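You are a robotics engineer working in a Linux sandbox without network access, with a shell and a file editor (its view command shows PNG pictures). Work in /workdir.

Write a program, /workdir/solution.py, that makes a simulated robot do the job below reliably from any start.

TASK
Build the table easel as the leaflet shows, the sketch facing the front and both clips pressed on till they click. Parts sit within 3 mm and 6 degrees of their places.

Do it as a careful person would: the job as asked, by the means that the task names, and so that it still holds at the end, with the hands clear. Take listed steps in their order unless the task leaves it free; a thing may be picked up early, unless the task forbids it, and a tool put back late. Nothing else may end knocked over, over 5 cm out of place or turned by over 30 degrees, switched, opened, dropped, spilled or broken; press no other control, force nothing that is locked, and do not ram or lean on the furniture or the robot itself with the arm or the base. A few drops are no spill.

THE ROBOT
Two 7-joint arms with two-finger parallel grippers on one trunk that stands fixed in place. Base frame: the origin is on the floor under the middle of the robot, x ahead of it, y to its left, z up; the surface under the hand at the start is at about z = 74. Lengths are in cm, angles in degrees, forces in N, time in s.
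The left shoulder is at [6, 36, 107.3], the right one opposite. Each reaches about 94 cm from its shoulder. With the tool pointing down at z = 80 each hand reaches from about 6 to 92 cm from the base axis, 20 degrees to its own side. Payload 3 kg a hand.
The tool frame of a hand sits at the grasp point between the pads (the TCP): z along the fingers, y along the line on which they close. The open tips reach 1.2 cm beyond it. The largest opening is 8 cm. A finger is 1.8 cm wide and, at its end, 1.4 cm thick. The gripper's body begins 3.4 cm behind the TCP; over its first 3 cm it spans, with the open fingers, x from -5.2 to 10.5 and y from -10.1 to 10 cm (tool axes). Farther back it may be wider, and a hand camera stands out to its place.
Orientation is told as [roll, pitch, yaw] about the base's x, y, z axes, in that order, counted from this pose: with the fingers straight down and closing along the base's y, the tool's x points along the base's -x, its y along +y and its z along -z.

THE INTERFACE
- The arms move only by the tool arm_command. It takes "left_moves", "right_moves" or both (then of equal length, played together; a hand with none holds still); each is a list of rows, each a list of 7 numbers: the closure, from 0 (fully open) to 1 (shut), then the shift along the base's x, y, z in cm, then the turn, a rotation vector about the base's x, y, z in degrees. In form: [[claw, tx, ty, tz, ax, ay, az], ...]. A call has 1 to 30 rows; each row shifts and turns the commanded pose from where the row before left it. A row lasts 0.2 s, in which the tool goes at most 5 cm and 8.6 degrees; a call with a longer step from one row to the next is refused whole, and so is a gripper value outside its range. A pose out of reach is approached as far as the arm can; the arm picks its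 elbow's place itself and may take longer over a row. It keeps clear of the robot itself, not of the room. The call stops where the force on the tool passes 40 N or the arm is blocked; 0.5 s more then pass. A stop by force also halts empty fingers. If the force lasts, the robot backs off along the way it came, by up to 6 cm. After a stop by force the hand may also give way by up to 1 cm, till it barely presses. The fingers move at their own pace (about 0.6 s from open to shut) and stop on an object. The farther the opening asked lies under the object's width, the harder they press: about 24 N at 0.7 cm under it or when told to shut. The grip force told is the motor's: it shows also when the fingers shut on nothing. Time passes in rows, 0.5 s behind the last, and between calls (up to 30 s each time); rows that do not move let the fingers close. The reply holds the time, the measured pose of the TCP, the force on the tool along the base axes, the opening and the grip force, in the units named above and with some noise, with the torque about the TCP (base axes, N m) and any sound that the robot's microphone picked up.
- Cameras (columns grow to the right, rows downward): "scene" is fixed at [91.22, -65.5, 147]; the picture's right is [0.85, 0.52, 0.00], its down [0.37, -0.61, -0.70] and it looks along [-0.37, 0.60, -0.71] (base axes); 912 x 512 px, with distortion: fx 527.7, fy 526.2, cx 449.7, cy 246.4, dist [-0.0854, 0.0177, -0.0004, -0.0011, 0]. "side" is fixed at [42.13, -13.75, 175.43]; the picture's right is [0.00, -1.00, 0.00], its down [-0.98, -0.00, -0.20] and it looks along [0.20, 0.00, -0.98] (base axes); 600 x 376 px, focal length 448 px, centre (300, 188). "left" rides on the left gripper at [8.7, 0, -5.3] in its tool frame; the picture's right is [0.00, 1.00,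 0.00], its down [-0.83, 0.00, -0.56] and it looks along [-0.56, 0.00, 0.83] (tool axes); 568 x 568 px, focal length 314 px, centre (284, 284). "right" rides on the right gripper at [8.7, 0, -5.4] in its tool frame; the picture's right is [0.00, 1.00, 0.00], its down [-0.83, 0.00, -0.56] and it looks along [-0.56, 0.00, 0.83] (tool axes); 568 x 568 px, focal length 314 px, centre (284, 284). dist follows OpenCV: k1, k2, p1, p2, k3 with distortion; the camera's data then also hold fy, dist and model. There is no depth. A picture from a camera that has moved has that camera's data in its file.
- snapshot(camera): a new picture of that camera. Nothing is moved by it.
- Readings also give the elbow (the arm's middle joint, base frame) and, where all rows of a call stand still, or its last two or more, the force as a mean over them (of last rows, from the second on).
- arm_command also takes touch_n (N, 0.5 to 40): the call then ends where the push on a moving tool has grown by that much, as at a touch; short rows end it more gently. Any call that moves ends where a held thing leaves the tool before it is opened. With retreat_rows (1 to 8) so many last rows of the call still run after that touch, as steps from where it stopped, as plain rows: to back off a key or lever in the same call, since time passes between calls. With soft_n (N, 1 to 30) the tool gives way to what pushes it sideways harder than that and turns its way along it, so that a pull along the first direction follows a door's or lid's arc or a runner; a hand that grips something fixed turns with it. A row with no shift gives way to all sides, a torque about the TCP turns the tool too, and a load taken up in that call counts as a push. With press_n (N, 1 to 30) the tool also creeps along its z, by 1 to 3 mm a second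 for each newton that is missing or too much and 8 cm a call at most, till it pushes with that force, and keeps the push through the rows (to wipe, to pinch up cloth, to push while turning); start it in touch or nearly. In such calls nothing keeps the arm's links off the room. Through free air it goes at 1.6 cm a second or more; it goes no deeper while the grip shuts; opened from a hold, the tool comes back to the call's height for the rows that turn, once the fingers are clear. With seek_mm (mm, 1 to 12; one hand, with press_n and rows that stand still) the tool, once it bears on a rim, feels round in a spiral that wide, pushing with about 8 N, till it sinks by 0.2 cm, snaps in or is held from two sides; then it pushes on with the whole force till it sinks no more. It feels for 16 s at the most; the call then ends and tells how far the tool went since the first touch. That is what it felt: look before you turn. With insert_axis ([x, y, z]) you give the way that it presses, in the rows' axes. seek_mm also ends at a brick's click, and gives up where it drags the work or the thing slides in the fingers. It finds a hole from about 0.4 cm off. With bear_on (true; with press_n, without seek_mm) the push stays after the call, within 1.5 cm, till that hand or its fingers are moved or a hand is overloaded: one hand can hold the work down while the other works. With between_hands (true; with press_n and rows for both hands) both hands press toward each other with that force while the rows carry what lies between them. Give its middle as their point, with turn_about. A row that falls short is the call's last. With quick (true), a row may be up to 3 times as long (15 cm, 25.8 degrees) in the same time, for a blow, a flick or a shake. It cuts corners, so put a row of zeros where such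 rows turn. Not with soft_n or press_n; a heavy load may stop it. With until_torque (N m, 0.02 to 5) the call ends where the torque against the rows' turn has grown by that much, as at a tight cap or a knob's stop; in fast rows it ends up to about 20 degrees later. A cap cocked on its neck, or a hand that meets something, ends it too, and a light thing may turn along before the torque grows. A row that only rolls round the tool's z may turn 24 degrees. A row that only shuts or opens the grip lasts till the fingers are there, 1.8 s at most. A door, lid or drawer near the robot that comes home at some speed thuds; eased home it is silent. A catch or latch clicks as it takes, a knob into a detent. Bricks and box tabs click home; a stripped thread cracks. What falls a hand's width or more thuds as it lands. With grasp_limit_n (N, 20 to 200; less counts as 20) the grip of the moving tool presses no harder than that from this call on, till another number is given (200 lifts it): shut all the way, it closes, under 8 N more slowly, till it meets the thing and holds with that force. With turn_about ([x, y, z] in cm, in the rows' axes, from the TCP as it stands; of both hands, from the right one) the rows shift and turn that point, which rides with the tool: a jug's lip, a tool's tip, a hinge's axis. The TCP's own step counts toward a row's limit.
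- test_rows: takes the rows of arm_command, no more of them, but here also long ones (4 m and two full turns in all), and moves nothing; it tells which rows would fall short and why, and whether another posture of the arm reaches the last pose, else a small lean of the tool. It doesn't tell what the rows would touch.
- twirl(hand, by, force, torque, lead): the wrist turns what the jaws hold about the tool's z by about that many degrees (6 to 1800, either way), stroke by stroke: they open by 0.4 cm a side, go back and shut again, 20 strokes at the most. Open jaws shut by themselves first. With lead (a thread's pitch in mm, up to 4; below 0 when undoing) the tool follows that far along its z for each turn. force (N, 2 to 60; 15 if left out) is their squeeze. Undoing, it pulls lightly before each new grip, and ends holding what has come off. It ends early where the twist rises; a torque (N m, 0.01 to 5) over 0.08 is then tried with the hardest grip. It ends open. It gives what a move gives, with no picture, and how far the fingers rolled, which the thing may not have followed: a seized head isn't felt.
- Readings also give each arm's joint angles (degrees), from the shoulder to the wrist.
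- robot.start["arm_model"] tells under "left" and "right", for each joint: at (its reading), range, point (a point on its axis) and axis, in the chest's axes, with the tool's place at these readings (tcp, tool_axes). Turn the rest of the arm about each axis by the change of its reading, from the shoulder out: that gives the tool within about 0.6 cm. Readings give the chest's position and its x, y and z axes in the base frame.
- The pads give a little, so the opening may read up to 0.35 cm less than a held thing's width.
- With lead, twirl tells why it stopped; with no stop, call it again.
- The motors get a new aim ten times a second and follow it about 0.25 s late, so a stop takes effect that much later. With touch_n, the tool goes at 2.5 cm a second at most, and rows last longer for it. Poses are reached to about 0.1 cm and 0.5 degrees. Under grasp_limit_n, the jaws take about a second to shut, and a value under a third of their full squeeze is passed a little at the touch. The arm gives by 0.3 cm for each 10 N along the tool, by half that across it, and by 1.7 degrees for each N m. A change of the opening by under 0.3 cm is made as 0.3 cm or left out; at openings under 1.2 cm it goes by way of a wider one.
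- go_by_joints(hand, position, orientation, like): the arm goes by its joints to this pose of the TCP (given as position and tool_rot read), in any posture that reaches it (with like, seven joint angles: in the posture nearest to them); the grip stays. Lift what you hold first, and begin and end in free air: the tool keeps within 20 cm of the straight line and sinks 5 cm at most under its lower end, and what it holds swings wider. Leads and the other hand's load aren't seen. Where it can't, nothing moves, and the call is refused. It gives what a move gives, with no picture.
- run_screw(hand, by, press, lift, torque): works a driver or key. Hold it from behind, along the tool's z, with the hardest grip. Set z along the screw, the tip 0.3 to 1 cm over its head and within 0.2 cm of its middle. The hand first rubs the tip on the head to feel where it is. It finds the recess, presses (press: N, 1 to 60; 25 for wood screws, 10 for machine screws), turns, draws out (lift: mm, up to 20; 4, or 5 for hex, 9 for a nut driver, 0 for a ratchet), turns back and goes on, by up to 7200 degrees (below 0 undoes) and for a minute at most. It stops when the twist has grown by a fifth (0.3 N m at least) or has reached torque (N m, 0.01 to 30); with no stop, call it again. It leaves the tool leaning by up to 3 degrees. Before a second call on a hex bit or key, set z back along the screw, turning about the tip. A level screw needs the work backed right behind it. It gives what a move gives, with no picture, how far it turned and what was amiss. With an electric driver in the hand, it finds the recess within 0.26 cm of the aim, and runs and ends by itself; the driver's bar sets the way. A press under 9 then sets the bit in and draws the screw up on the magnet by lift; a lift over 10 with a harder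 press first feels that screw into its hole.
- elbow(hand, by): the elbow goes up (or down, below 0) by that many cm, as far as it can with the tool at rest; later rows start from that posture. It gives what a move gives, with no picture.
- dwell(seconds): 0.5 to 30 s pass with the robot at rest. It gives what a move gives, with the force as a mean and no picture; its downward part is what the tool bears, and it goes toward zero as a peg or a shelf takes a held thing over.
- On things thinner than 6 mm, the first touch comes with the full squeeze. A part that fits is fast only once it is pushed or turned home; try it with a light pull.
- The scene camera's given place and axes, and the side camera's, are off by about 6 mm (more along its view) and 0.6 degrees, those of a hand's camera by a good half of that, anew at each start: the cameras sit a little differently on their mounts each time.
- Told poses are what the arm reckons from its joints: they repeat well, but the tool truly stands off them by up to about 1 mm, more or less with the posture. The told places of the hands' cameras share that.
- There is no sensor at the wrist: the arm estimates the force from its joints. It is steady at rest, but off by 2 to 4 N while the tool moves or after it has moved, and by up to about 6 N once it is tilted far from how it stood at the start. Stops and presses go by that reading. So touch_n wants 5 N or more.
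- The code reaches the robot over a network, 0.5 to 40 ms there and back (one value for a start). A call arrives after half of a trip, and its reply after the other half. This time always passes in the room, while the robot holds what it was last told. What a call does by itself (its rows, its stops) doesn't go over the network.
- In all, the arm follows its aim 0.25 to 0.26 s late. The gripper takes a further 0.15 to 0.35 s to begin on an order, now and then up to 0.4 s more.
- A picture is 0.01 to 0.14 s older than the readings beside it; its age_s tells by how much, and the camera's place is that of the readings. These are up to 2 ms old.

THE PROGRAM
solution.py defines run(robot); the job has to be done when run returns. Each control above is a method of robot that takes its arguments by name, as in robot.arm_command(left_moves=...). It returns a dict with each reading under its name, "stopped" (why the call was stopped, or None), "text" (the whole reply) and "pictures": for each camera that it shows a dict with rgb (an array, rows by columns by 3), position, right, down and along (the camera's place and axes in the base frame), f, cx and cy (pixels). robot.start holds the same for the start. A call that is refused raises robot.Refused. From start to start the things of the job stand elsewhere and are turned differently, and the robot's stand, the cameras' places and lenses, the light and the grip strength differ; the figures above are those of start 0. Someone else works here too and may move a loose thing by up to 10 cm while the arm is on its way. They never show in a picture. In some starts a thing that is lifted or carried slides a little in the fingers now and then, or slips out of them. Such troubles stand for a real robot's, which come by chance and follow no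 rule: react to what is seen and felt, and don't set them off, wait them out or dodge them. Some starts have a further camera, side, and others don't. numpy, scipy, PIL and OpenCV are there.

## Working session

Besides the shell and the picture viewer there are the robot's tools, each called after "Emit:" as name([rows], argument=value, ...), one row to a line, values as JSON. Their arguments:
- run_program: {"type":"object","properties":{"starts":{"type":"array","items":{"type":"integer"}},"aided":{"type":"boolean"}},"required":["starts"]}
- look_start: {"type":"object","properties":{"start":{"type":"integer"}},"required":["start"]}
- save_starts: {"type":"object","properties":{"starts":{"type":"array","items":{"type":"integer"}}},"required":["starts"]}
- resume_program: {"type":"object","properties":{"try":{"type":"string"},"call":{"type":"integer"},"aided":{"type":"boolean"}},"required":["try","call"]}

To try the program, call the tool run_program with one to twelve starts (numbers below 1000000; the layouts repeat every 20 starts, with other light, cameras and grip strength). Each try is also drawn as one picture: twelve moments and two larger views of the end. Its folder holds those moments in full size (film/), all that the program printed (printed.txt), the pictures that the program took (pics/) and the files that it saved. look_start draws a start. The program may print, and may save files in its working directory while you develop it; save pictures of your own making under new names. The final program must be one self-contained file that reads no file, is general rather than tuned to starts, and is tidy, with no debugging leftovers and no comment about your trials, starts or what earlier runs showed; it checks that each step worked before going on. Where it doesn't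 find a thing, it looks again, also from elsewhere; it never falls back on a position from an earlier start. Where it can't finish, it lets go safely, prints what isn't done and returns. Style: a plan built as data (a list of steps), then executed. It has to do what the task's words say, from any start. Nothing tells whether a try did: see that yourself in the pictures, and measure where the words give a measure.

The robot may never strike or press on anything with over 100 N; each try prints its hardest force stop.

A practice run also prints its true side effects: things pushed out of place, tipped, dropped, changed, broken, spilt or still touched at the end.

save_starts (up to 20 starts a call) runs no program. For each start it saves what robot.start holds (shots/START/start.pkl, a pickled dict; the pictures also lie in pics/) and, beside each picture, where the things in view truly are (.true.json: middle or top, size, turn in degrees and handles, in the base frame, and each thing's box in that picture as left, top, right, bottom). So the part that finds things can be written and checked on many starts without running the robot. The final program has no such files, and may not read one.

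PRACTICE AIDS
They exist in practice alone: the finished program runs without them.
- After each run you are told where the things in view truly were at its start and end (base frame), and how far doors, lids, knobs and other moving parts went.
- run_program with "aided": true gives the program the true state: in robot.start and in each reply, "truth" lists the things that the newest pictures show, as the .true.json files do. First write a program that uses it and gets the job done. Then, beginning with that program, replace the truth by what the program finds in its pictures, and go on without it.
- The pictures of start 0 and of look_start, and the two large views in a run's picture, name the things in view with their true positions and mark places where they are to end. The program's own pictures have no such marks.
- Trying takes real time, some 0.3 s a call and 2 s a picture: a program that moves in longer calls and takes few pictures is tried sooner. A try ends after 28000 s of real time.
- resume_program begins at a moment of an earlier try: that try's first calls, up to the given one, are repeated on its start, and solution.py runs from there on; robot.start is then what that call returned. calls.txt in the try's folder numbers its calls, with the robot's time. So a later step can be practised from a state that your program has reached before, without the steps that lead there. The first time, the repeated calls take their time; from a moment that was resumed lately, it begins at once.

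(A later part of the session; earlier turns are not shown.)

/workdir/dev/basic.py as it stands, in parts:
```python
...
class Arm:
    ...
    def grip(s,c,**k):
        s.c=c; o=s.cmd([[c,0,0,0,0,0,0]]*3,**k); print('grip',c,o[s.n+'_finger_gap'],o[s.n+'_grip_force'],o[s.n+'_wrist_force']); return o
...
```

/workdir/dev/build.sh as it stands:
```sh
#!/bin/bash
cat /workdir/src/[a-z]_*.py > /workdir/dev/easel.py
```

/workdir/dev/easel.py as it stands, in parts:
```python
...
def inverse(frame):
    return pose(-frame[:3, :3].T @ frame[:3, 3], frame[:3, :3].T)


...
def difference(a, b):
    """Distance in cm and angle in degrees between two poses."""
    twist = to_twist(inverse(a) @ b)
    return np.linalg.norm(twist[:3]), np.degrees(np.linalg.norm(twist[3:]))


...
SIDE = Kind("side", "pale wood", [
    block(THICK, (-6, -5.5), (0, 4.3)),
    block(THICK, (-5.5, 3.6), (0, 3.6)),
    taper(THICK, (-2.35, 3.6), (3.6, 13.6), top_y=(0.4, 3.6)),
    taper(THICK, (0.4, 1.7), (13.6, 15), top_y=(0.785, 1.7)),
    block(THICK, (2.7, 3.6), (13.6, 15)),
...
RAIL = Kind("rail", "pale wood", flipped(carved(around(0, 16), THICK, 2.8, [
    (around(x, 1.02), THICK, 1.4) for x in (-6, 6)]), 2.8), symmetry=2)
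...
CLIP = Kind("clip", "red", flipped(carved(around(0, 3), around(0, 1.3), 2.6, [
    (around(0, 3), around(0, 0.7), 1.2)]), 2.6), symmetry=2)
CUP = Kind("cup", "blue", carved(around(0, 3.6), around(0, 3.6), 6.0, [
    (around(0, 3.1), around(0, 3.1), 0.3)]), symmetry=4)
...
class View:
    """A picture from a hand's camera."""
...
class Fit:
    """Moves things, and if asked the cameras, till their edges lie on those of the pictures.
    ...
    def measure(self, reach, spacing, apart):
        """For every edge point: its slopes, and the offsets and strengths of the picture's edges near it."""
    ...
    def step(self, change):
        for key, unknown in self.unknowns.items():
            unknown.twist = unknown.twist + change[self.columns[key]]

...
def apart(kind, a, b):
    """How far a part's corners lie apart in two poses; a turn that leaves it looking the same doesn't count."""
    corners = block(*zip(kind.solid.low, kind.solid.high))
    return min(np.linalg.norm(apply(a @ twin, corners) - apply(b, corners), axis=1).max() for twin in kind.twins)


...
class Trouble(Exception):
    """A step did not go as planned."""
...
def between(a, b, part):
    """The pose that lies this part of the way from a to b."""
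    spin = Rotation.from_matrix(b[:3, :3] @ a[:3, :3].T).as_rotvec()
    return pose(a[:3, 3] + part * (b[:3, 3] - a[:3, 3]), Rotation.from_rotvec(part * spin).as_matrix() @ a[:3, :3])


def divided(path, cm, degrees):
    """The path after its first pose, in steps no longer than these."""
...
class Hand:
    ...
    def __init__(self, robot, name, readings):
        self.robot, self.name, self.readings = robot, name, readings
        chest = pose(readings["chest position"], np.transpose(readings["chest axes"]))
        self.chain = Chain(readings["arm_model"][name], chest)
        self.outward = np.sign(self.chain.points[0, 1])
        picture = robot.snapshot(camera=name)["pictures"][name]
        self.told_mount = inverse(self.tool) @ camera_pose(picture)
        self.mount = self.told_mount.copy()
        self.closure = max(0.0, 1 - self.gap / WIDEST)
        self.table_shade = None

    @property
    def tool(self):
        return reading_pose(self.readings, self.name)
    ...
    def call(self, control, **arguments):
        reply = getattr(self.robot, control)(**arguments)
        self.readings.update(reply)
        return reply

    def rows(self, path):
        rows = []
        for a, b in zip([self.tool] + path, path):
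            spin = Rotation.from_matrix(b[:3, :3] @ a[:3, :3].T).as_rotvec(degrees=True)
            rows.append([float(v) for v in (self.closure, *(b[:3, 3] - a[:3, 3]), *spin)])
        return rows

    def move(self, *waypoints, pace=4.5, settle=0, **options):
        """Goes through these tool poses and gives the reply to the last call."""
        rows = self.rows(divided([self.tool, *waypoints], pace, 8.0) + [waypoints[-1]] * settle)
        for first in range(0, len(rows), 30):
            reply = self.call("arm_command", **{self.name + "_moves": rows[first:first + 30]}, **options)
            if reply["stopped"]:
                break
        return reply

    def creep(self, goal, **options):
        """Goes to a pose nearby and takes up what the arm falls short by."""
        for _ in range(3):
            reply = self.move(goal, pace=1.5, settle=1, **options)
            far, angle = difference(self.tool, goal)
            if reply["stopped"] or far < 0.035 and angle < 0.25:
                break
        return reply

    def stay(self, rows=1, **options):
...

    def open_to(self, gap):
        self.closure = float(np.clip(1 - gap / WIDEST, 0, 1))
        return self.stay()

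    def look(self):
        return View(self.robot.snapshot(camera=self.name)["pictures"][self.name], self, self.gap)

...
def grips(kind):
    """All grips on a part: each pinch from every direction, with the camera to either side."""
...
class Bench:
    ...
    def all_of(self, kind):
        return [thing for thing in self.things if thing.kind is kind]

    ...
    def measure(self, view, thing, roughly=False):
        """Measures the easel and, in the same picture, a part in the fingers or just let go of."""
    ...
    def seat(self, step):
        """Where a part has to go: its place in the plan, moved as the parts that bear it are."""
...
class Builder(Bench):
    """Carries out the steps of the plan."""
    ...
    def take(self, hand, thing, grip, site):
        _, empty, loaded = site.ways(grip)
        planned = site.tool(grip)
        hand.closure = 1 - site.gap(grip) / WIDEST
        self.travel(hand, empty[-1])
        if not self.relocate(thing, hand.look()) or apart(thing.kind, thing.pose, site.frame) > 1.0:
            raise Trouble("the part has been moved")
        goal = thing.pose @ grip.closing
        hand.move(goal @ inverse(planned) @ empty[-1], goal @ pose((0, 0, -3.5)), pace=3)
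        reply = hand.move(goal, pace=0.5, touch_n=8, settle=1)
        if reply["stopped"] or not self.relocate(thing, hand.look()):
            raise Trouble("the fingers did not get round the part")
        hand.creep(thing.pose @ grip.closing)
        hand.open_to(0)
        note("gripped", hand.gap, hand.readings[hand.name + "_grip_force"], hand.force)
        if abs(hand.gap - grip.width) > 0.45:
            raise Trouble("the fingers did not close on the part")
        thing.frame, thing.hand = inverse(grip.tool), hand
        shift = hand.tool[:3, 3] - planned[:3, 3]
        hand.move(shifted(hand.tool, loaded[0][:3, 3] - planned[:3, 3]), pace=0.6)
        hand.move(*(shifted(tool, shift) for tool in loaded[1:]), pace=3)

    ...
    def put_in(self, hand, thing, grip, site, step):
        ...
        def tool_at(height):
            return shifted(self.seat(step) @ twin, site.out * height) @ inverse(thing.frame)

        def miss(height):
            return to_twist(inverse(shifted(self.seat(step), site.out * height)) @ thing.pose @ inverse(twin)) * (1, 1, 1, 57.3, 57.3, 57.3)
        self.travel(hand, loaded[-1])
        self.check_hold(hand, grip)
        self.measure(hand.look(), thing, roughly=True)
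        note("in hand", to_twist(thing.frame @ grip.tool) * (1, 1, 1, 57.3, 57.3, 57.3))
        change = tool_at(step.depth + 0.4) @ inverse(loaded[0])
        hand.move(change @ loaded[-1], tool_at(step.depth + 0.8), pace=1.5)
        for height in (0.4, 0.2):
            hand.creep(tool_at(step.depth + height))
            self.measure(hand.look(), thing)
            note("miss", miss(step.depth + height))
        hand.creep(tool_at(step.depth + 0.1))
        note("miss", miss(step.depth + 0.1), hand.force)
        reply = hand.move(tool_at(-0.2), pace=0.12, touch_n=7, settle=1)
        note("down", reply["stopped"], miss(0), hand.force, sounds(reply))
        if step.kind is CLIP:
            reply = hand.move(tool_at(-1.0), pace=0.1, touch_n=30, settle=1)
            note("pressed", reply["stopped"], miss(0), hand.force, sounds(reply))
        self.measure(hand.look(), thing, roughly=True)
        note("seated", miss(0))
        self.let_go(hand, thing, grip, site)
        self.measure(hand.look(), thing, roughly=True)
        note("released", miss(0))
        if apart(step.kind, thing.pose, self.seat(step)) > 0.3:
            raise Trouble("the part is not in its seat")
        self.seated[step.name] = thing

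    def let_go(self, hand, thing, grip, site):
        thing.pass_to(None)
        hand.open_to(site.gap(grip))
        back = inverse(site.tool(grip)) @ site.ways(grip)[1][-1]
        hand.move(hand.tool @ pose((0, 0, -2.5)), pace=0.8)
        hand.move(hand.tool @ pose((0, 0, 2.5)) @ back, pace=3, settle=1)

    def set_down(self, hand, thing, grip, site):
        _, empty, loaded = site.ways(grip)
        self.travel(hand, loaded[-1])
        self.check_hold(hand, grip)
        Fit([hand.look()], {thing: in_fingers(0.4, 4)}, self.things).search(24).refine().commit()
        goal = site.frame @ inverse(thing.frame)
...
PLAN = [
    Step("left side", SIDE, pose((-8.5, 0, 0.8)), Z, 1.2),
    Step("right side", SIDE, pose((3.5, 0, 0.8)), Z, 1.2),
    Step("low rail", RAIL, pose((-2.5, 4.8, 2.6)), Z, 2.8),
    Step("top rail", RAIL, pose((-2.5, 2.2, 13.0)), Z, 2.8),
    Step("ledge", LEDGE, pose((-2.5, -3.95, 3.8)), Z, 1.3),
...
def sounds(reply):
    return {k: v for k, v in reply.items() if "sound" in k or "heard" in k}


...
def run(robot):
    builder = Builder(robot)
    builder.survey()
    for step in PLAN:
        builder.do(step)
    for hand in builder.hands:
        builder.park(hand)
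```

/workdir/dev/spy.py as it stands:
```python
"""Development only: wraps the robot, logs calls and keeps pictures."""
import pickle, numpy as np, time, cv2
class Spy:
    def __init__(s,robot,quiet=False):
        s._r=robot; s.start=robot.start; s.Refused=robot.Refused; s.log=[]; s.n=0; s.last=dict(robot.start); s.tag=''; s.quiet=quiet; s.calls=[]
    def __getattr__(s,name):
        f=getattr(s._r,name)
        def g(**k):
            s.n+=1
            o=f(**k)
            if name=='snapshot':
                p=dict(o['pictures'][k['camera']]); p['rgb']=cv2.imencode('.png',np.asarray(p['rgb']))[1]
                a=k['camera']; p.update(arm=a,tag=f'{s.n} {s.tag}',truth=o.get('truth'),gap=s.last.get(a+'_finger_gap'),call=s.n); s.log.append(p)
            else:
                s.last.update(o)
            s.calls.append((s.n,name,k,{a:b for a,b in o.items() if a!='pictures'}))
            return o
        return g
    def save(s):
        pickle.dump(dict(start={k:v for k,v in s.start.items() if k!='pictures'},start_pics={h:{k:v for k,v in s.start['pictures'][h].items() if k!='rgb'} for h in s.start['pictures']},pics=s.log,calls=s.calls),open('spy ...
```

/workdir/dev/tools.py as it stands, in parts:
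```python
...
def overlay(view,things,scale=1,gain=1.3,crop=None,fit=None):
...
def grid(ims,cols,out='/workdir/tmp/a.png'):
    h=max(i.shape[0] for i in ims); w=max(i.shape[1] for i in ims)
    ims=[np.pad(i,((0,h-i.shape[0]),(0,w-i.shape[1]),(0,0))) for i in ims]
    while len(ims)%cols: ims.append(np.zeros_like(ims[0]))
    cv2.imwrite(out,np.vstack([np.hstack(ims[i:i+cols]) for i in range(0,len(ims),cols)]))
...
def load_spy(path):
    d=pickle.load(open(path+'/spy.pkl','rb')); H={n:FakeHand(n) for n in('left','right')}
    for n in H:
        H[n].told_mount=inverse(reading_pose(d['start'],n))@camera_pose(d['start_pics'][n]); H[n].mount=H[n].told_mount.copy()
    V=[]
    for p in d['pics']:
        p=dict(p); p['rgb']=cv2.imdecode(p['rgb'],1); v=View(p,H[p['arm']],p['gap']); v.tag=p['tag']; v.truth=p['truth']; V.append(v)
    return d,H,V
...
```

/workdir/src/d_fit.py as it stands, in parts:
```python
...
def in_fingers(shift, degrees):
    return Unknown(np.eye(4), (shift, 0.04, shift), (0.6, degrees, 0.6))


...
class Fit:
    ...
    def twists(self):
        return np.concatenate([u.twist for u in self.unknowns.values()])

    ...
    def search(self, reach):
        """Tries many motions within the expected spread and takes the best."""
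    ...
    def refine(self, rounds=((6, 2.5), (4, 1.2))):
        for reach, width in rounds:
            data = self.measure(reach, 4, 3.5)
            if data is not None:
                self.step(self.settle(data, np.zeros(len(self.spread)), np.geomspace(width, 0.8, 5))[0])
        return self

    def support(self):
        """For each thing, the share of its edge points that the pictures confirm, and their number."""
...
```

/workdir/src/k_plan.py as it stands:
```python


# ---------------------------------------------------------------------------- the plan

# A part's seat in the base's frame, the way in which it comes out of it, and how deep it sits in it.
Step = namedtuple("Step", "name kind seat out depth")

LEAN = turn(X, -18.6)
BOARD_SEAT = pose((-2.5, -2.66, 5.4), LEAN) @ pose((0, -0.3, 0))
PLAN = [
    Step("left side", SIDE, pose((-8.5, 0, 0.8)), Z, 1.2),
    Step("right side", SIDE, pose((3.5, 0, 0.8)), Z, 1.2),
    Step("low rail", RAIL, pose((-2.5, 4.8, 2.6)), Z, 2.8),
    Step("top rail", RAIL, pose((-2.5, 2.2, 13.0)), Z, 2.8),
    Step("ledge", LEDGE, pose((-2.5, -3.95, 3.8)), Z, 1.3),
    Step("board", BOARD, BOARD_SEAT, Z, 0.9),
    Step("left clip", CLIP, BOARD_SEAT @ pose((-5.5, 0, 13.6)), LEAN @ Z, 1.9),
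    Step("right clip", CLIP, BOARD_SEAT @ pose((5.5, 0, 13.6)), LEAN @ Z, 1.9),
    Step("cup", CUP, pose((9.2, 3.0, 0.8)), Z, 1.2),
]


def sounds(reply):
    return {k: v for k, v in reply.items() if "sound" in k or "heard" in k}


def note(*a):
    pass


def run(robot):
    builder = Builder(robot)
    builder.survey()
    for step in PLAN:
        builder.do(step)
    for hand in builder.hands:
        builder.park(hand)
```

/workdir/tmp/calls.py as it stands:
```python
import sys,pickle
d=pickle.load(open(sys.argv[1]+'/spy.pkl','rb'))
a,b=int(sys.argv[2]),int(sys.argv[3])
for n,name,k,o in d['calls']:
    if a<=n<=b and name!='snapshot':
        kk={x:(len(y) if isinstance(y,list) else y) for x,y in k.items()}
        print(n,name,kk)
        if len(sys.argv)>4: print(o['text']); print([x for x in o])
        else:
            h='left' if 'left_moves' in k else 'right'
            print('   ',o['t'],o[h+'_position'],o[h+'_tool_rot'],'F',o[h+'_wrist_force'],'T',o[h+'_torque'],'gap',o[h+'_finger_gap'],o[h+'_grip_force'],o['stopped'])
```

```bash
cd /workdir; python - <<'E'
import re
p='src/f_arm.py'; s=open(p).read()
a=s.index('    def rows(self, path):'); b=s.index('    def open_to(self')
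s=s[:a]+'''    def rows(self, path):
        rows = []
        for a, b in zip([self.aim] + path, path):
            spin = Rotation.from_matrix(b[:3, :3] @ a[:3, :3].T).as_rotvec(degrees=True)
            rows.append([float(v) for v in (self.closure, *(b[:3, 3] - a[:3, 3]), *spin)])
        return rows

    def move(self, *waypoints, pace=4.5, settle=0, **options):
        """Goes through these tool poses and gives the reply to the last call."""
        rows = self.rows(divided([self.aim, *waypoints], pace, 8.0) + [waypoints[-1]] * settle)
        for first in range(0, len(rows), 30):
            reply = self.call("arm_command", **{self.name + "_moves": rows[first:first + 30]}, **options)
            if reply["stopped"]:
                break
        far, angle = difference(waypoints[-1], self.tool)
        self.aim = between(waypoints[-1], self.tool, 1 if reply["stopped"] or far > 0.4 or angle > 1.5 else 0.25)
        return reply

    def stay(self, rows=1, **options):
        reply = self.call("arm_command", **{self.name + "_moves": [[float(self.closure)] + [0.0] * 6] * rows}, **options)
        if options or reply["stopped"]:
            self.aim = self.tool
        return reply

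'''+s[b:]
s=s.replace('''        self.table_shade = None

    @property
    def tool''','''        self.aim = self.tool
        self.table_shade = None

    @property
    def tool''')
open(p,'w').write(s)

p='src/j_work.py'; s=open(p).read()
s=s.replace("hand.creep(thing.pose @ grip.closing)","hand.move(thing.pose @ grip.closing, settle=1)")
a=s.index('        for height in (0.4, 0.2):'); b=s.index('    def let_go')
s=s[:a]+'''        self.measure(hand.look(), thing)
        height = step.depth
        for attempt in range(12):
            hand.move(tool_at(height + 0.25), pace=1, settle=1)
            self.measure(hand.look(), thing)
            note("miss", miss(height + 0.25), hand.force)
            hand.move(tool_at(height + 0.1), pace=1)
            reply = hand.move(tool_at(-0.25), pace=0.12, touch_n=7, settle=1)
            note("down", bool(reply["stopped"]), miss(0), hand.force, sounds(reply))
            height = miss(0)[2]
            if height > 0.25 and attempt % 2 == 0 and step.kind in (SIDE, CUP):
                reply = hand.stay(1, press_n=8, seek_mm=2, insert_axis=[float(v) for v in -site.out])
                note("seek", reply["stopped"], miss(0), hand.force, sounds(reply))
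                height = miss(0)[2]
            if step.kind is CLIP and height < 1.2:
                reply = hand.move(tool_at(-1.0), pace=0.1, touch_n=30, settle=1)
                note("pressed", reply["stopped"], miss(0), hand.force, sounds(reply))
                height = miss(0)[2]
            if height < 0.25:
                break
        self.measure(hand.look(), thing, roughly=True)
        note("seated", miss(0))
        self.let_go(hand, thing, grip, site)
        self.measure(hand.look(), thing, roughly=True)
        note("released", miss(0))
        if apart(step.kind, thing.pose, self.seat(step)) > 0.6:
            raise Trouble("the part is not in its seat")
        self.seated[step.name] = thing

'''+s[b:]
open(p,'w').write(s)
p='src/k_plan.py'; s=open(p).read()
s=s.replace('''    return {k: v for k, v in reply.items() if "sound" in k or "heard" in k}''','''    return [l for l in reply["text"].split("\\n") if not l.startswith(("left", "right", "chest", "t:", "stopped in row"))]''')
open(p,'w').write(s)
E
cat > dev/devrun.py <<'E'
import sys,time,traceback,pickle,glob; sys.path.insert(0,'/workdir/dev')
import easel, numpy as np
from spy import Spy
def fmt(a):
    if isinstance(a,np.ndarray): return '['+' '.join(fmt(x) for x in a)+']'
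    if isinstance(a,(float,np.floating)):
        s=f'{a:.2f}'.rstrip('0').rstrip('.'); return '0' if s in('-0','') else s
    if isinstance(a,(tuple,list)): return '('+' '.join(fmt(x) for x in a)+')'
    return str(a)
KINDS={k.name:k for k in easel.KIT}
class P(pickle.Pickler):
    def persistent_id(s,o):
        if isinstance(o,easel.Kind): return o.name
        if isinstance(o,Spy): return 'robot'
        if isinstance(o,easel.View): return 'none'
class U(pickle.Unpickler):
    def persistent_load(s,p): return s.robot if p=='robot' else None if p=='none' else KINDS[p]
def load_state(path,robot=None):
    u=U(open(path,'rb')); u.robot=robot; return u.load()
def run(robot,f=None,state=None):
    robot=Spy(robot); log=open('log.txt','w'); t0=time.time()
    def note(*a):
        log.write(f'{robot.n} {robot.last["t"]:.0f}s '+' '.join(fmt(x) for x in a)+'\n'); log.flush()
    easel.note=note
    do=easel.Builder.do
    def logged(self,step,*a):
        self.hands[0].readings.pop('pictures',None)
        note('====',step.name); P(open(f'state_{robot.n}.pkl','wb')).dump((robot.n,self)); robot.builder=self
        return do(self,step,*a)
    easel.Builder.do=logged
    if state:
        robot.n,b=load_state(state,robot)
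        robot.last.update(b.hands[0].readings)
        def init(self,r): self.__dict__.update(b.__dict__)
        easel.Builder.__init__=init
        survey=easel.Builder.survey; first=[1]
        easel.Builder.survey=lambda self,*a:(first.pop() if first else survey(self,*a))
    try: (f or easel.run)(robot)
    except Exception: note(traceback.format_exc()); print(traceback.format_exc()[-300:])
    finally:
        note('real',time.time()-t0); robot.save()
E
python - <<'E'
p='/workdir/src/k_plan.py'; s=open(p).read()
s=s.replace('''    for step in PLAN:
        builder.do(step)''','''    for step in PLAN:
        if step.name not in builder.seated:
            builder.do(step)''')
open(p,'w').write(s)
E
cat > dev/stub.sh <<'E'
#!/bin/bash
# usage: stub.sh [state file]
/workdir/dev/build.sh
if [ -z "$1" ]; then S=None; else S="'/workdir/$1'"; fi
echo "import sys; sys.path.insert(0,'/workdir/dev')
import devrun
def run(robot): devrun.run(robot,state=$S)" > /workdir/solution.py
E
chmod +x dev/stub.sh; dev/stub.sh; cd dev; python -c "import devrun"
```

```text
(no output)
```

Emit:
run_program(starts=[17], aided=true)

```text
start 17: the program ran to its end; ended at 192 s after 158 calls; force stops 1, the hardest at 48 N; side effects: ez rail1 is still touched; picture: runs/011_start17/film.png
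truly, at the start (base frame, cm): easel base middle [63.1, 0.3, 75.0], turned -87.0 degrees; easel side middle [68.9, 29.2, 82.1], turned -89.0 degrees; easel side middle [69.1, 21.2, 82.1], turned -89.0 degrees; cross rail middle [45.7, 22.6, 75.4], turned -99.0 degrees; cross rail middle [54.0, 24.8, 76.2], turned -89.0 degrees; pencil ledge middle [41.5, -1.2, 75.1], turned 96.0 degrees; drawing board middle [66.2, -26.7, 82.2], turned -86.0 degrees; stump cup middle [48.6, -0.9, 77.0], turned -173.0 degrees; board clip middle [58.7, -23.2, 77.9], turned -86.0 degrees; board clip middle [59.3, -31.2, 77.9], turned -86.0 degrees; slotted rack middle [64.0, 25.0, 74.9], turned -89.0 degrees; board holder middle [62.2, -26.9, 76.0], turned -86.0 degrees; easel leaflet middle [89.9, 13.3, 87.3], turned -89.0 degrees; eraser pack middle [72.0, -47.0, 74.9], turned -83.0 degrees
truly, at the end (base frame, cm): easel base middle [63.0, 0.3, 75.0], turned -87.0 degrees; easel side middle [62.5, 8.7, 82.3], turned -87.0 degrees; easel side middle [63.2, -3.2, 82.3], turned -87.0 degrees; cross rail middle [67.6, 3.0, 78.0], turned -87.0 degrees; cross rail middle [65.0, 2.9, 94.5], turned -87.0 degrees; pencil ledge middle [41.5, -1.2, 75.1], turned 96.0 degrees; drawing board middle [66.2, -26.7, 82.2], turned -86.0 degrees; stump cup middle [48.6, -0.9, 77.0], turned -173.0 degrees; board clip middle [58.7, -23.2, 77.9], turned -86.0 degrees; board clip middle [59.3, -31.2, 77.9], turned -86.0 degrees; easel leaflet middle [89.9, 13.3, 87.3], turned -89.0 degrees; slotted rack middle [64.0, 25.0, 74.9], turned -89.0 degrees; board holder middle [62.2, -26.9, 76.0], turned -86.0 degrees; brown mailer left front ear middle [46.1, -57.9, 74.1], turned to -0.0 degrees (shut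 90.0, open 0.0); brown mailer left inner wall middle [54.6, -51.6, 74.1], turned to 0.0 degrees (shut 90.0, open 0.0); brown mailer left wall top middle [54.6, -54.5, 74.1], turned to 0.0 degrees (shut 90.0, open 0.0)
truly, parts that move: brown mailer left inner wall turns from 90 (shut) to 0 (open) degrees: 0 at the start, 0 to 0 on the way, 0 at the end; brown mailer left wall top turns from 90 (shut) to 0 (open) degrees: 0 at the start, 0 to 0 on the way, 0 at the end; brown mailer left outer wall turns from 90 (shut) to 0 (open) degrees: -0 at the start, -0 to -0 on the way, -0 at the end; brown mailer left front ear turns from 90 (shut) to 0 (open) degrees: -0 at the start, -0 to -0 on the way, -0 at the end
 "/workdir/dev/easel.py", line 1348, in do
    return self.put_in(hand, thing, grip, target, step)
           ~~~~~~~~~~~^^^^^^^^^^^^^^^^^^^^^^^^^^^^^^^^^
  File "/workdir/dev/easel.py", line 1435, in put_in
    raise Trouble("the part is not in its seat")
easel.Trouble: the part is not in its seat
```

```bash
cd /workdir; grep -v -e found -e measure $(ls -d runs/* | tail -1)/log.txt | cut -c1-220
```

```text
20 22s ==== left side
20 22s way left side left [0 1.9 13] 0.9 0.1 0.11
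24 50s relocate side 0.92 (0.95 130) [0 -0.03 0.01] [0.05 0.07 -0.16]
27 53s relocate side 0.92 (0.97 219) [0 0.03 0.02] [0.06 -0.05 0.01]
29 55s gripped 0.87 22.7 [0.3 0.5 1.3]
33 61s in hand [-0.02 -0.04 0 0.12 0.27 -0.03]
37 63s miss [-0.06 -0.03 0.01 0.03 0.11 -0.22] [0.7 0.9 0.7]
39 67s down True [-0.06 -0.01 0.11 0.03 -0.09 0.08] [0.9 1.1 2] ()
40 67s seated [-0.15 0.02 0.11 -0.09 0.34 -0.08]
44 71s released [-0.07 0.03 -0.02 0.26 0.15 -0.11]
44 71s ==== right side
44 71s way right side left [0 1.9 13] 0.9 0.03 0.2
46 72s relocate side 0.9 (0.95 130) [0.07 -0.02 0.02] [0.05 -0.11 0.16]
49 76s relocate side 0.89 (0.93 213) [-0.03 0.01 0.04] [0.03 0.01 -0.12]
51 78s gripped 0.87 22.8 [1.5 1.5 0.2]
55 84s in hand [0 -0.05 0.01 0.13 -0.17 0.16]
59 86s miss [-0.01 0.1 -0.01 0.08 0.26 0.04] [0.5 1 -0.5]
61 90s down False [0 0.07 0.05 0.08 0.06 -0.16] [-0.3 2.3 4.9] ()
62 90s seated [-0.08 0.04 0.07 -0.18 0.42 -0.02]
66 94s released [0.05 0.03 0 0.18 -0.04 0.4]
66 94s ==== low rail
66 94s way low rail left [0.6 0 1.8] 0.9 0.41 0.24
68 100s relocate rail 0.97 (1 142) [-0.01 0 0] [0.06 0.06 -0.03]
71 104s relocate rail 0.96 (0.99 140) [0 -0.02 0] [-0.51 -0.09 0.08]
73 106s gripped 0.87 22.8 [0.5 0.7 0.9]
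77 111s in hand [-0.02 -0.04 0.01 -0.11 0.83 0.04]
81 114s miss [0.03 0.04 -0.01 0.22 0.07 -0.25] [0.5 2.3 -0.1]
83 119s down True [-0.04 0.08 1.33 0.42 0.37 0.05] [0.8 1.2 0.4] ()
85 120s miss [-0.02 -0.1 -0.01 -0.24 -0.3 0.26] [1.4 0.7 -1.2]
87 124s down False [0.01 -0.02 -0.01 -0.13 0.1 -0.23] [-0.2 0.9 5.1] ()
88 124s seated [0.02 -0.02 0.08 -0.14 -1 -0.12]
92 128s released [0.02 -0.01 -0.1 -0.69 -1.26 -0.07]
92 128s ==== top rail
92 128s way top rail left [0 0 2.6] 0.9 1.11 0.27
94 133s relocate rail 0.97 (1 137) [-0.03 0.03 0.01] [0.64 -0.03 -0.02]
97 136s relocate rail 0.93 (0.96 143) [0 0.04 0.02] [0.91 -0.03 0.07]
99 138s gripped 0.86 23.2 [0.1 -0.1 -0.1]
103 143s in hand [-0.02 -0.04 -0.02 0.29 -0.44 -0.07]
107 145s miss [0.01 0.03 0.03 -0.21 -0.3 0.06] [-0.4 -0.3 -0.1]
109 150s down True [0.02 0.02 1.5 -0.11 -0.1 0.16] [-0.4 0.1 1.4] ()
111 151s miss [0 -0.01 0.01 0.51 0.28 -0.05] [-1.4 0.7 -0.4]
113 153s down True [0.03 0 1.51 0.11 0.08 -0.05] [0.3 1.3 -0.2] ()
115 154s miss [-0.03 0.01 0.05 0.25 0.1 -0.12] [0.2 1.3 -1.8]
117 157s down True [0.03 0 1.6 -0.25 0 -0.12] [0.2 0.9 -0.4] ()
119 158s miss [-0.06 0.03 0.15 0.2 0.15 0.02] [1.3 0.3 -1.6]
121 162s down True [0.02 -0.02 0.38 0.2 0.05 0.02] [0.4 1.9 0.8] ()
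123 163s miss [-0.16 0.03 0.95 -0.08 -0.38 0.8] [0.5 1.3 -0.9]
125 166s down True [0.1 0.09 1.16 0.11 -0.28 0.3] [-0.4 2.1 0] ()
127 167s miss [-0.07 0.31 2.91 -0.1 0.94 -0.3] [0.8 1.7 -0.3]
129 170s down True [0.35 0.49 4.01 0.8 0.13 -0.1] [-0.6 2.3 3.7] (stops so far: 1, the hardest at 48 N)
131 171s miss [0.01 0.36 1.64 0.25 0.23 0.08] [3.6 1 3.6]
133 173s down True [0.14 0.51 5.03 0.75 -0.47 0.19] [0.8 0.9 -1.5] (stops so far: 1, the hardest at 48 N)
135 174s miss [0.07 0.31 0.16 -0.11 -0.11 0.01] [3.4 1 3.4]
137 176s down True [0.06 0.47 4.8 0.59 -0.11 0.32] [1.5 0.9 0.6] (stops so far: 1, the hardest at 48 N)
139 177s miss [0.01 0.34 0.37 0.27 -0.26 -0.05] [7.1 0.7 7.9]
141 179s down True [0.05 0.51 4.79 0.57 -0.06 0.36] [1.8 0.8 1.7] (stops so far: 1, the hardest at 48 N)
143 180s miss [0 0.27 0.42 0.37 -0.24 -0.04] [7.8 0.2 9.7]
145 183s down True [0.04 0.44 4.58 0.38 -0.14 0.26] [2 1.3 0] (stops so far: 1, the hardest at 48 N)
147 184s miss [0.03 0.3 0.3 0.35 -0.07 0.09] [6.4 1.9 5.7]
149 186s down True [0.03 0.53 4.47 0.65 -0.07 0.29] [2 1.4 1.5] (stops so far: 1, the hardest at 48 N)
151 187s miss [0.04 0.33 0.4 0.35 -0.15 -0.14] [7.7 1.5 9.4]
153 189s down True [0 0.47 4.47 0.66 -0.25 0.07] [1.7 1.4 2.6] (stops so far: 1, the hardest at 48 N)
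154 189s seated [-0.05 0.42 5.33 0.72 -6.1 -1.17]
158 192s released [0 -0.16 5.32 1.1 -6.21 -0.16]
158 192s Traceback (most recent call last):
  File "/workdir/dev/devrun.py", line 38, in run
    try: (f or easel.run)(robot)
         ~~~~~~~~~~~~~~~~^^^^^^^
  File "/workdir/dev/easel.py", line 1492, in run
    builder.do(step)
    ~~~~~~~~~~^^^^^^
  File "/workdir/dev/devrun.py", line 29, in logged
    return do(self,step,*a)
  File "/workdir/dev/easel.py", line 1348, in do
    return self.put_in(hand, thing, grip, target, step)
           ~~~~~~~~~~~^^^^^^^^^^^^^^^^^^^^^^^^^^^^^^^^^
  File "/workdir/dev/easel.py", line 1435, in put_in
    raise Trouble("the part is not in its seat")
easel.Trouble: the part is not in its seat

158 192s real 315.84
```

```bash
cd /workdir; python tmp/calls.py runs/011_start17 106 135 | cut -c1-150; sed -n '/^107/,/^131/p' runs/011_start17/log.txt | grep measure; cat > tmp/pics.py <<'E'
import sys; sys.path.insert(0,'/workdir/dev')
from tools import *
d,H,V=load_spy(sys.argv[1]); want=[int(a) for a in sys.argv[2].split(',')]
sc=float(sys.argv[3]) if len(sys.argv)>3 else 0.7
crop=[int(a) for a in sys.argv[4].split(',')] if len(sys.argv)>4 else None
ims=[]
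for p,v in zip(d['pics'],V):
    if p['call'] in want:
        im=overlay(v,[],sc,crop=crop).copy(); cv2.putText(im,str(p['call']),(4,16),0,.6,(0,255,255),2); ims.append(im)
grid(ims,min(len(ims),max(1,int(1300/ims[0].shape[1]))))
E
python tmp/pics.py runs/011_start17 107,111,119,123,127,131
```

```text
106 arm_command {'left_moves': 2}
    145.4 [65.24, 2.87, 92.5] [0.1, 0.0, -86.6] F [-0.4, -0.3, -0.1] T [-0.08, 0.02, 0.06] gap 0.86 23.1 None
108 arm_command {'left_moves': 1}
    146.2 [65.23, 2.87, 92.35] [0.1, 0.0, -86.6] F [-0.5, -0.3, 0.2] T [-0.07, 0.0, 0.13] gap 0.86 22.9 None
109 arm_command {'left_moves': 28, 'touch_n': 7}
    149.9 [65.23, 2.86, 90.92] [0.2, 0.2, -86.5] F [-0.4, 0.1, 1.4] T [-0.01, 0.0, 0.1] gap 0.86 23.0 stopped in row 16 (left hand): the force on the 
110 arm_command {'left_moves': 2}
    150.8 [65.22, 2.88, 91.16] [0.4, 0.3, -86.8] F [-1.4, 0.7, -0.4] T [-0.07, -0.06, 0.03] gap 0.86 23.3 None
112 arm_command {'left_moves': 1}
    151.7 [65.24, 2.89, 91.05] [0.0, 0.1, -86.8] F [-0.4, 0.7, -0.2] T [-0.12, -0.03, 0.04] gap 0.86 22.8 None
113 arm_command {'left_moves': 17, 'touch_n': 7}
    153.3 [65.25, 2.86, 90.91] [0.0, 0.1, -86.8] F [0.3, 1.3, -0.2] T [-0.11, -0.03, 0.03] gap 0.86 22.9 stopped in row 5 (left hand): the force on th
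114 arm_command {'left_moves': 2}
    154.2 [65.21, 2.92, 91.15] [0.0, 0.1, -86.8] F [0.2, 1.3, -1.8] T [-0.17, 0.1, -0.04] gap 0.86 23.6 None
116 arm_command {'left_moves': 1}
    155.2 [65.21, 2.89, 90.95] [-0.4, 0.0, -86.8] F [-0.4, 1.1, -0.1] T [-0.09, 0.07, 0.07] gap 0.86 22.9 None
117 arm_command {'left_moves': 17, 'touch_n': 7}
    156.8 [65.23, 2.87, 90.94] [-0.5, 0.0, -86.8] F [0.2, 0.9, -0.4] T [-0.1, 0.0, 0.03] gap 0.86 23.0 stopped in row 5 (left hand): the force on the 
118 arm_command {'left_moves': 2}
    157.7 [65.19, 2.94, 91.15] [0.0, 0.1, -86.8] F [1.3, 0.3, -1.6] T [-0.18, 0.12, -0.04] gap 0.86 23.0 None
120 arm_command {'left_moves': 1}
    158.5 [65.17, 2.94, 90.87] [0.1, 0.3, -86.8] F [0.8, 0.4, 2.0] T [-0.07, 0.15, 0.09] gap 0.86 22.7 None
121 arm_command {'left_moves': 18, 'touch_n': 7}
    162.1 [65.15, 2.86, 89.53] [0.0, 0.0, -86.8] F [0.4, 1.9, 0.8] T [-0.27, 0.08, 0.04] gap 0.86 23.1 stopped in row 16 (left hand): the force on the
122 arm_command {'left_moves': 2}
    163.1 [65.11, 2.97, 89.73] [-0.5, -0.1, -86.8] F [0.5, 1.3, -0.9] T [-0.11, 0.12, 0.03] gap 0.86 22.8 None
124 arm_command {'left_moves': 2}
    164.1 [65.19, 2.65, 89.51] [0.0, -0.3, -87.1] F [-3.0, 2.3, 15.1] T [-0.14, 0.11, 0.06] gap 0.86 22.7 None
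125 arm_command {'left_moves': 15, 'touch_n': 7}
    165.7 [65.18, 2.71, 89.31] [-0.3, 0.0, -87.3] F [-0.4, 2.1, 0.0] T [-0.26, -0.05, 0.07] gap 0.86 22.7 stopped in row 6 (left hand): the force on t
126 arm_command {'left_moves': 2}
    166.6 [65.02, 2.85, 89.56] [-0.5, 0.5, -87.8] F [0.8, 1.7, -0.3] T [-0.17, -0.04, 0.08] gap 0.86 22.7 None
128 arm_command {'left_moves': 4}
    168.2 [65.21, 2.51, 89.3] [0.4, -0.3, -87.7] F [-2.3, 2.8, 5.8] T [-0.33, 0.07, 0.09] gap 0.86 22.8 stopped in row 4 (left hand): the force on the
129 arm_command {'left_moves': 30, 'touch_n': 7}
    169.7 [65.19, 2.47, 89.3] [0.4, -0.3, -87.6] F [-0.6, 2.3, 3.7] T [-0.3, -0.04, 0.0] gap 0.86 23.0 stopped in row 5 (left hand): the force on the 
130 arm_command {'left_moves': 2}
    170.7 [64.87, 2.78, 89.41] [-0.4, -0.5, -87.4] F [3.6, 1.0, 3.6] T [-0.35, 0.13, 0.08] gap 0.86 22.8 None
132 arm_command {'left_moves': 3}
    171.9 [65.03, 2.66, 89.25] [0.3, -1.0, -87.2] F [2.5, 2.3, 35.3] T [-0.06, 0.02, 0.2] gap 0.87 22.9 None
133 arm_command {'left_moves': 30, 'touch_n': 7}
    172.6 [65.02, 2.7, 88.93] [0.1, -1.2, -87.3] F [0.8, 0.9, -1.5] T [-0.18, 0.04, -0.01] gap 0.87 22.8 stopped in row 1 (left hand): the force on th
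134 arm_command {'left_moves': 2}
    173.5 [64.74, 2.75, 88.67] [-0.4, -1.0, -87.5] F [3.4, 1.0, 3.4] T [-0.28, 0.05, 0.13] gap 0.87 23.1 None
107 145s measure (base (0.87 255)) (rail (0.71 119)) (side (0.95 116)) (side (0.97 90)) (rail (1 111))
111 151s measure (base (0.97 237)) (rail (0.83 119)) (side (0.91 128)) (side (0.97 89)) (rail (0.99 107))
115 154s measure (base (0.96 225)) (rail (0.78 119)) (side (0.85 95)) (side (0.96 70)) (rail (0.98 109))
119 158s measure (base (0.98 220)) (rail (0.77 121)) (side (0.72 81)) (side (0.79 66)) (rail (0.93 15))
123 163s measure (base (0.84 161)) (rail (0.73 102)) (side (0.51 51)) (side (0.29 38)) (rail (0 0))
127 167s measure (base (0.8 5)) (rail (0.86 93)) (side (0.67 6)) (side (0 0)) (rail (0 0))
131 171s measure (base (0.17 6)) (rail (0.73 99)) (side (0.5 4)) (side (0 0)) (rail (0 0))
```

View /workdir/tmp/a.png

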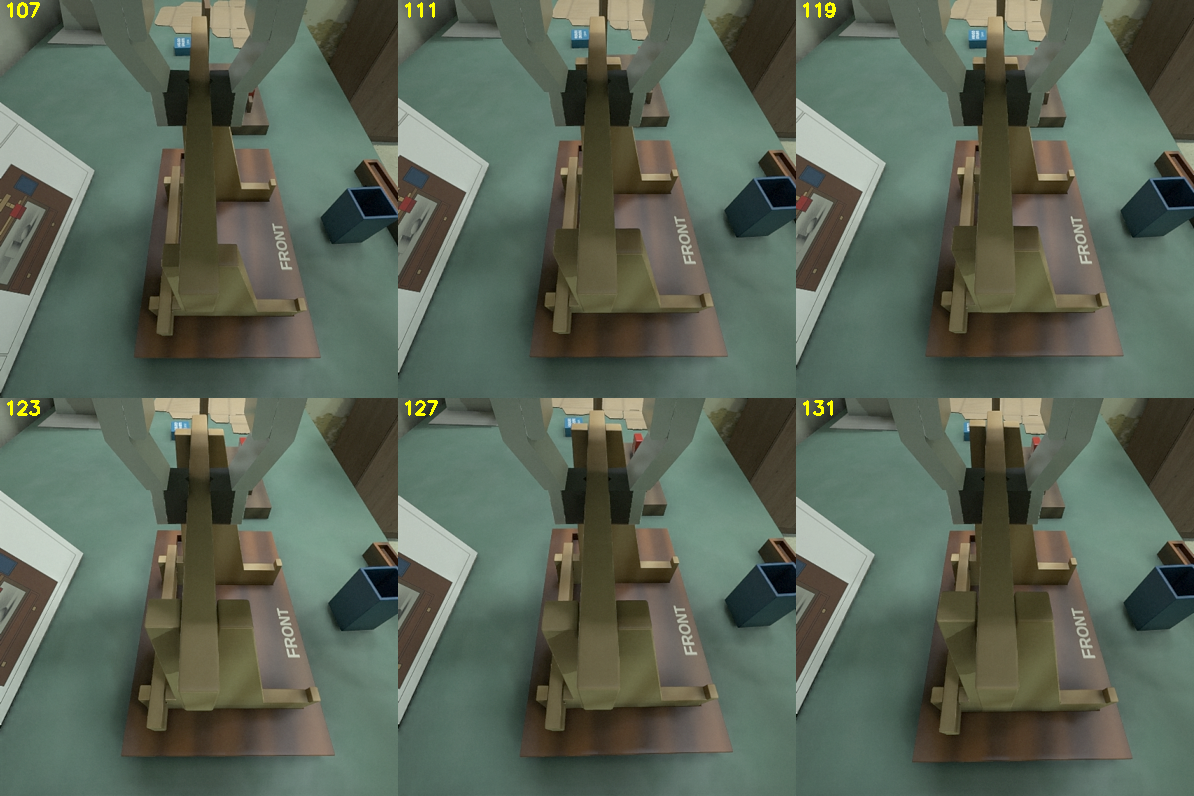

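```bash
cd /workdir; python tmp/calls.py runs/011_start17 149 158 | cut -c1-150; ls runs/011_start17/state*; cat > tmp/t3.py <<'E'
import sys; sys.path.insert(0,'/workdir/dev')
from tools import *
import devrun
def state(run,n):
    _,b=devrun.load_state(f'{run}/state_{n}.pkl')
    d=pickle.load(open(run+'/spy.pkl','rb')); H={h.name:h for h in b.hands}; V={}
    for p in d['pics']:
        p=dict(p); p['rgb']=cv2.imdecode(p['rgb'],1); V[p['call']]=(p,H[p['arm']])
    def view(c):
        for n_,name,k,o in d['calls']:
            if n_<c and name!='snapshot': b.hands[0].readings.update(o)
        return View(V[c][0],V[c][1],V[c][0]['gap'])
    return b,view
if __name__=='__main__':
    b,view=state('runs/011_start17',92)
    rail=[t for t in b.all_of(RAIL) if t not in b.seated.values()][0]
    ims=[]
    for c in (103,107,119,123):
        v=view(c); h=v.hand
        g=[g for g in grips(RAIL) if np.allclose(g.tool[:3,3],(0,0,2.6)) and g.tool[2,2]<-.999][0]
        rail.frame=inverse(g.tool); rail.hand=h
        if c<110: ims.append(overlay(v,b.things,1.15))
        u={rail:in_fingers(.4,4)}
        f=Fit([v],u,b.things).search(24).refine(); print(c,f.twists().round(3),f.support()[rail],np.sqrt(np.diag(np.linalg.inv(f.normal))).round(3))
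    grid(ims,2)
E
python tmp/t3.py
```

```text
149 arm_command {'left_moves': 30, 'touch_n': 7}
    186.0 [64.87, 2.83, 88.05] [0.8, -0.9, -87.1] F [2.0, 1.4, 1.5] T [-0.21, 0.06, -0.07] gap 0.87 22.8 stopped in row 6 (left hand): the force on th
150 arm_command {'left_moves': 2}
    186.9 [64.66, 2.81, 88.18] [0.6, -1.0, -87.4] F [7.7, 1.5, 9.4] T [-0.25, 0.08, 0.04] gap 0.87 23.1 None
152 arm_command {'left_moves': 1}
    187.7 [64.65, 2.85, 88.16] [0.9, -1.1, -87.2] F [14.3, 2.1, 20.5] T [-0.19, 0.09, -0.03] gap 0.87 22.9 None
153 arm_command {'left_moves': 30, 'touch_n': 7}
    189.1 [64.8, 2.88, 88.0] [0.9, -1.1, -87.2] F [1.7, 1.4, 2.6] T [-0.21, 0.01, 0.06] gap 0.85 23.5 stopped in row 4 (left hand): the force on the t
155 arm_command {'left_moves': 1}
    190.1 [64.72, 2.83, 87.99] [0.9, -1.0, -87.2] F [-0.7, 1.1, 1.6] T [-0.17, -0.06, 0.03] gap 1.94 0.1 None
156 arm_command {'left_moves': 3}
    191.2 [64.64, 2.86, 90.45] [0.9, -1.1, -87.2] F [0.4, 1.0, -0.7] T [-0.16, -0.03, -0.08] gap 1.95 0.0 None
157 arm_command {'left_moves': 3}
    192.4 [64.47, 2.91, 93.97] [0.9, -1.1, -87.2] F [-0.3, -0.6, 0.5] T [-0.07, -0.02, -0.03] gap 1.95 0.1 None
runs/011_start17/state_20.pkl
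runs/011_start17/state_44.pkl
runs/011_start17/state_66.pkl
runs/011_start17/state_92.pkl
103 [-0.024 -0.038  0.006  0.003 -0.007 -0.002] (np.float64(0.8220338983050848), 118) [0.008 0.005 0.047 0.006 0.004 0.001]
107 [ 0.108 -0.036 -0.129 -0.001 -0.015  0.   ] (np.float64(0.6890756302521008), 119) [0.014 0.005 0.046 0.009 0.006 0.001]
119 [ 0.336 -0.039 -0.117 -0.    -0.001  0.   ] (np.float64(0.7416666666666667), 120) [0.008 0.005 0.045 0.01  0.007 0.001]
123 [ 0.008 -0.038 -0.134 -0.004 -0.007  0.   ] (np.float64(0.7563025210084033), 119) [0.008 0.005 0.043 0.006 0.003 0.001]
```

View /workdir/tmp/a.png

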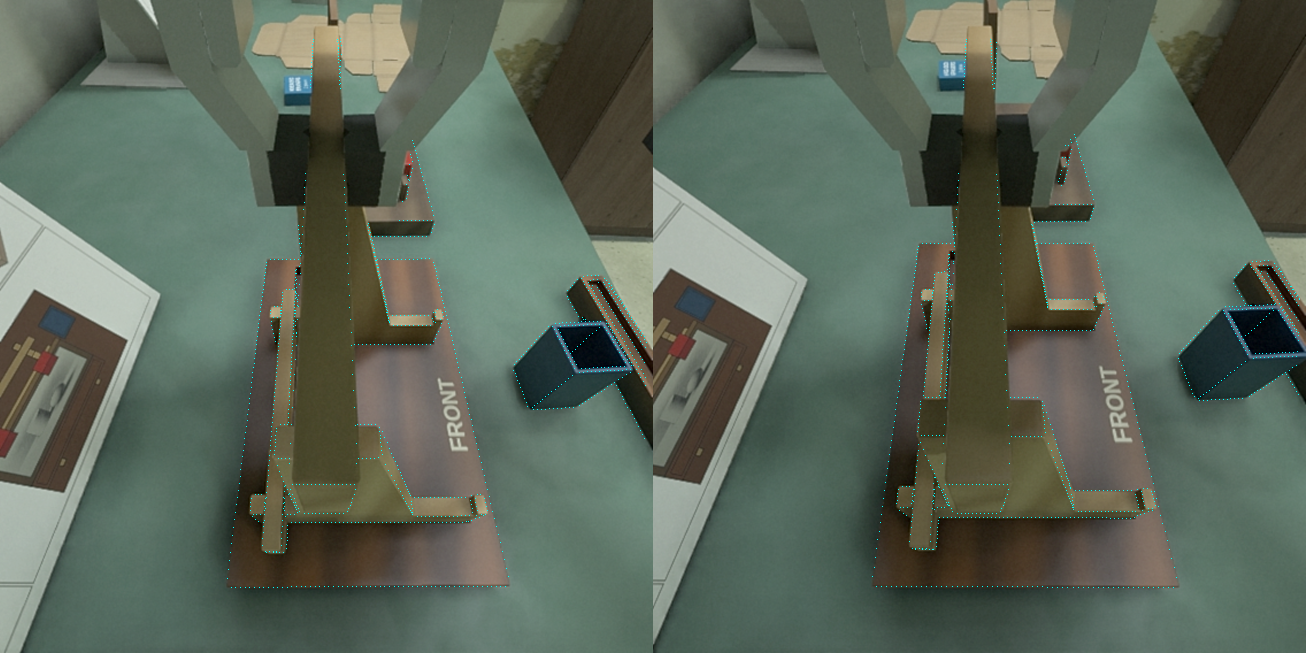

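```bash
cd /workdir; python tmp/pics.py runs/011_start17 151,154,158 0.75; python - <<'E'
import cv2,glob,numpy as np
a=cv2.imread('/workdir/tmp/a.png'); f=sorted(glob.glob('/workdir/runs/011_start17/film/*')); print(f)
b=cv2.imread([x for x in f][-1]); print(b.shape)
E
```

```text
['/workdir/runs/011_start17/film/00_0s.png', '/workdir/runs/011_start17/film/01_13s.png', '/workdir/runs/011_start17/film/02_47s.png', '/workdir/runs/011_start17/film/03_61s.png', '/workdir/runs/011_start17/film/04_72s.png', '/workdir/runs/011_start17/film/05_84s.png', '/workdir/runs/011_start17/film/06_107s.png', '/workdir/runs/011_start17/film/07_120s.png', '/workdir/runs/011_start17/film/08_134s.png', '/workdir/runs/011_start17/film/09_151s.png', '/workdir/runs/011_start17/film/10_181s.png', '/workdir/runs/011_start17/film/11_192s.png']
(400, 640, 3)
```

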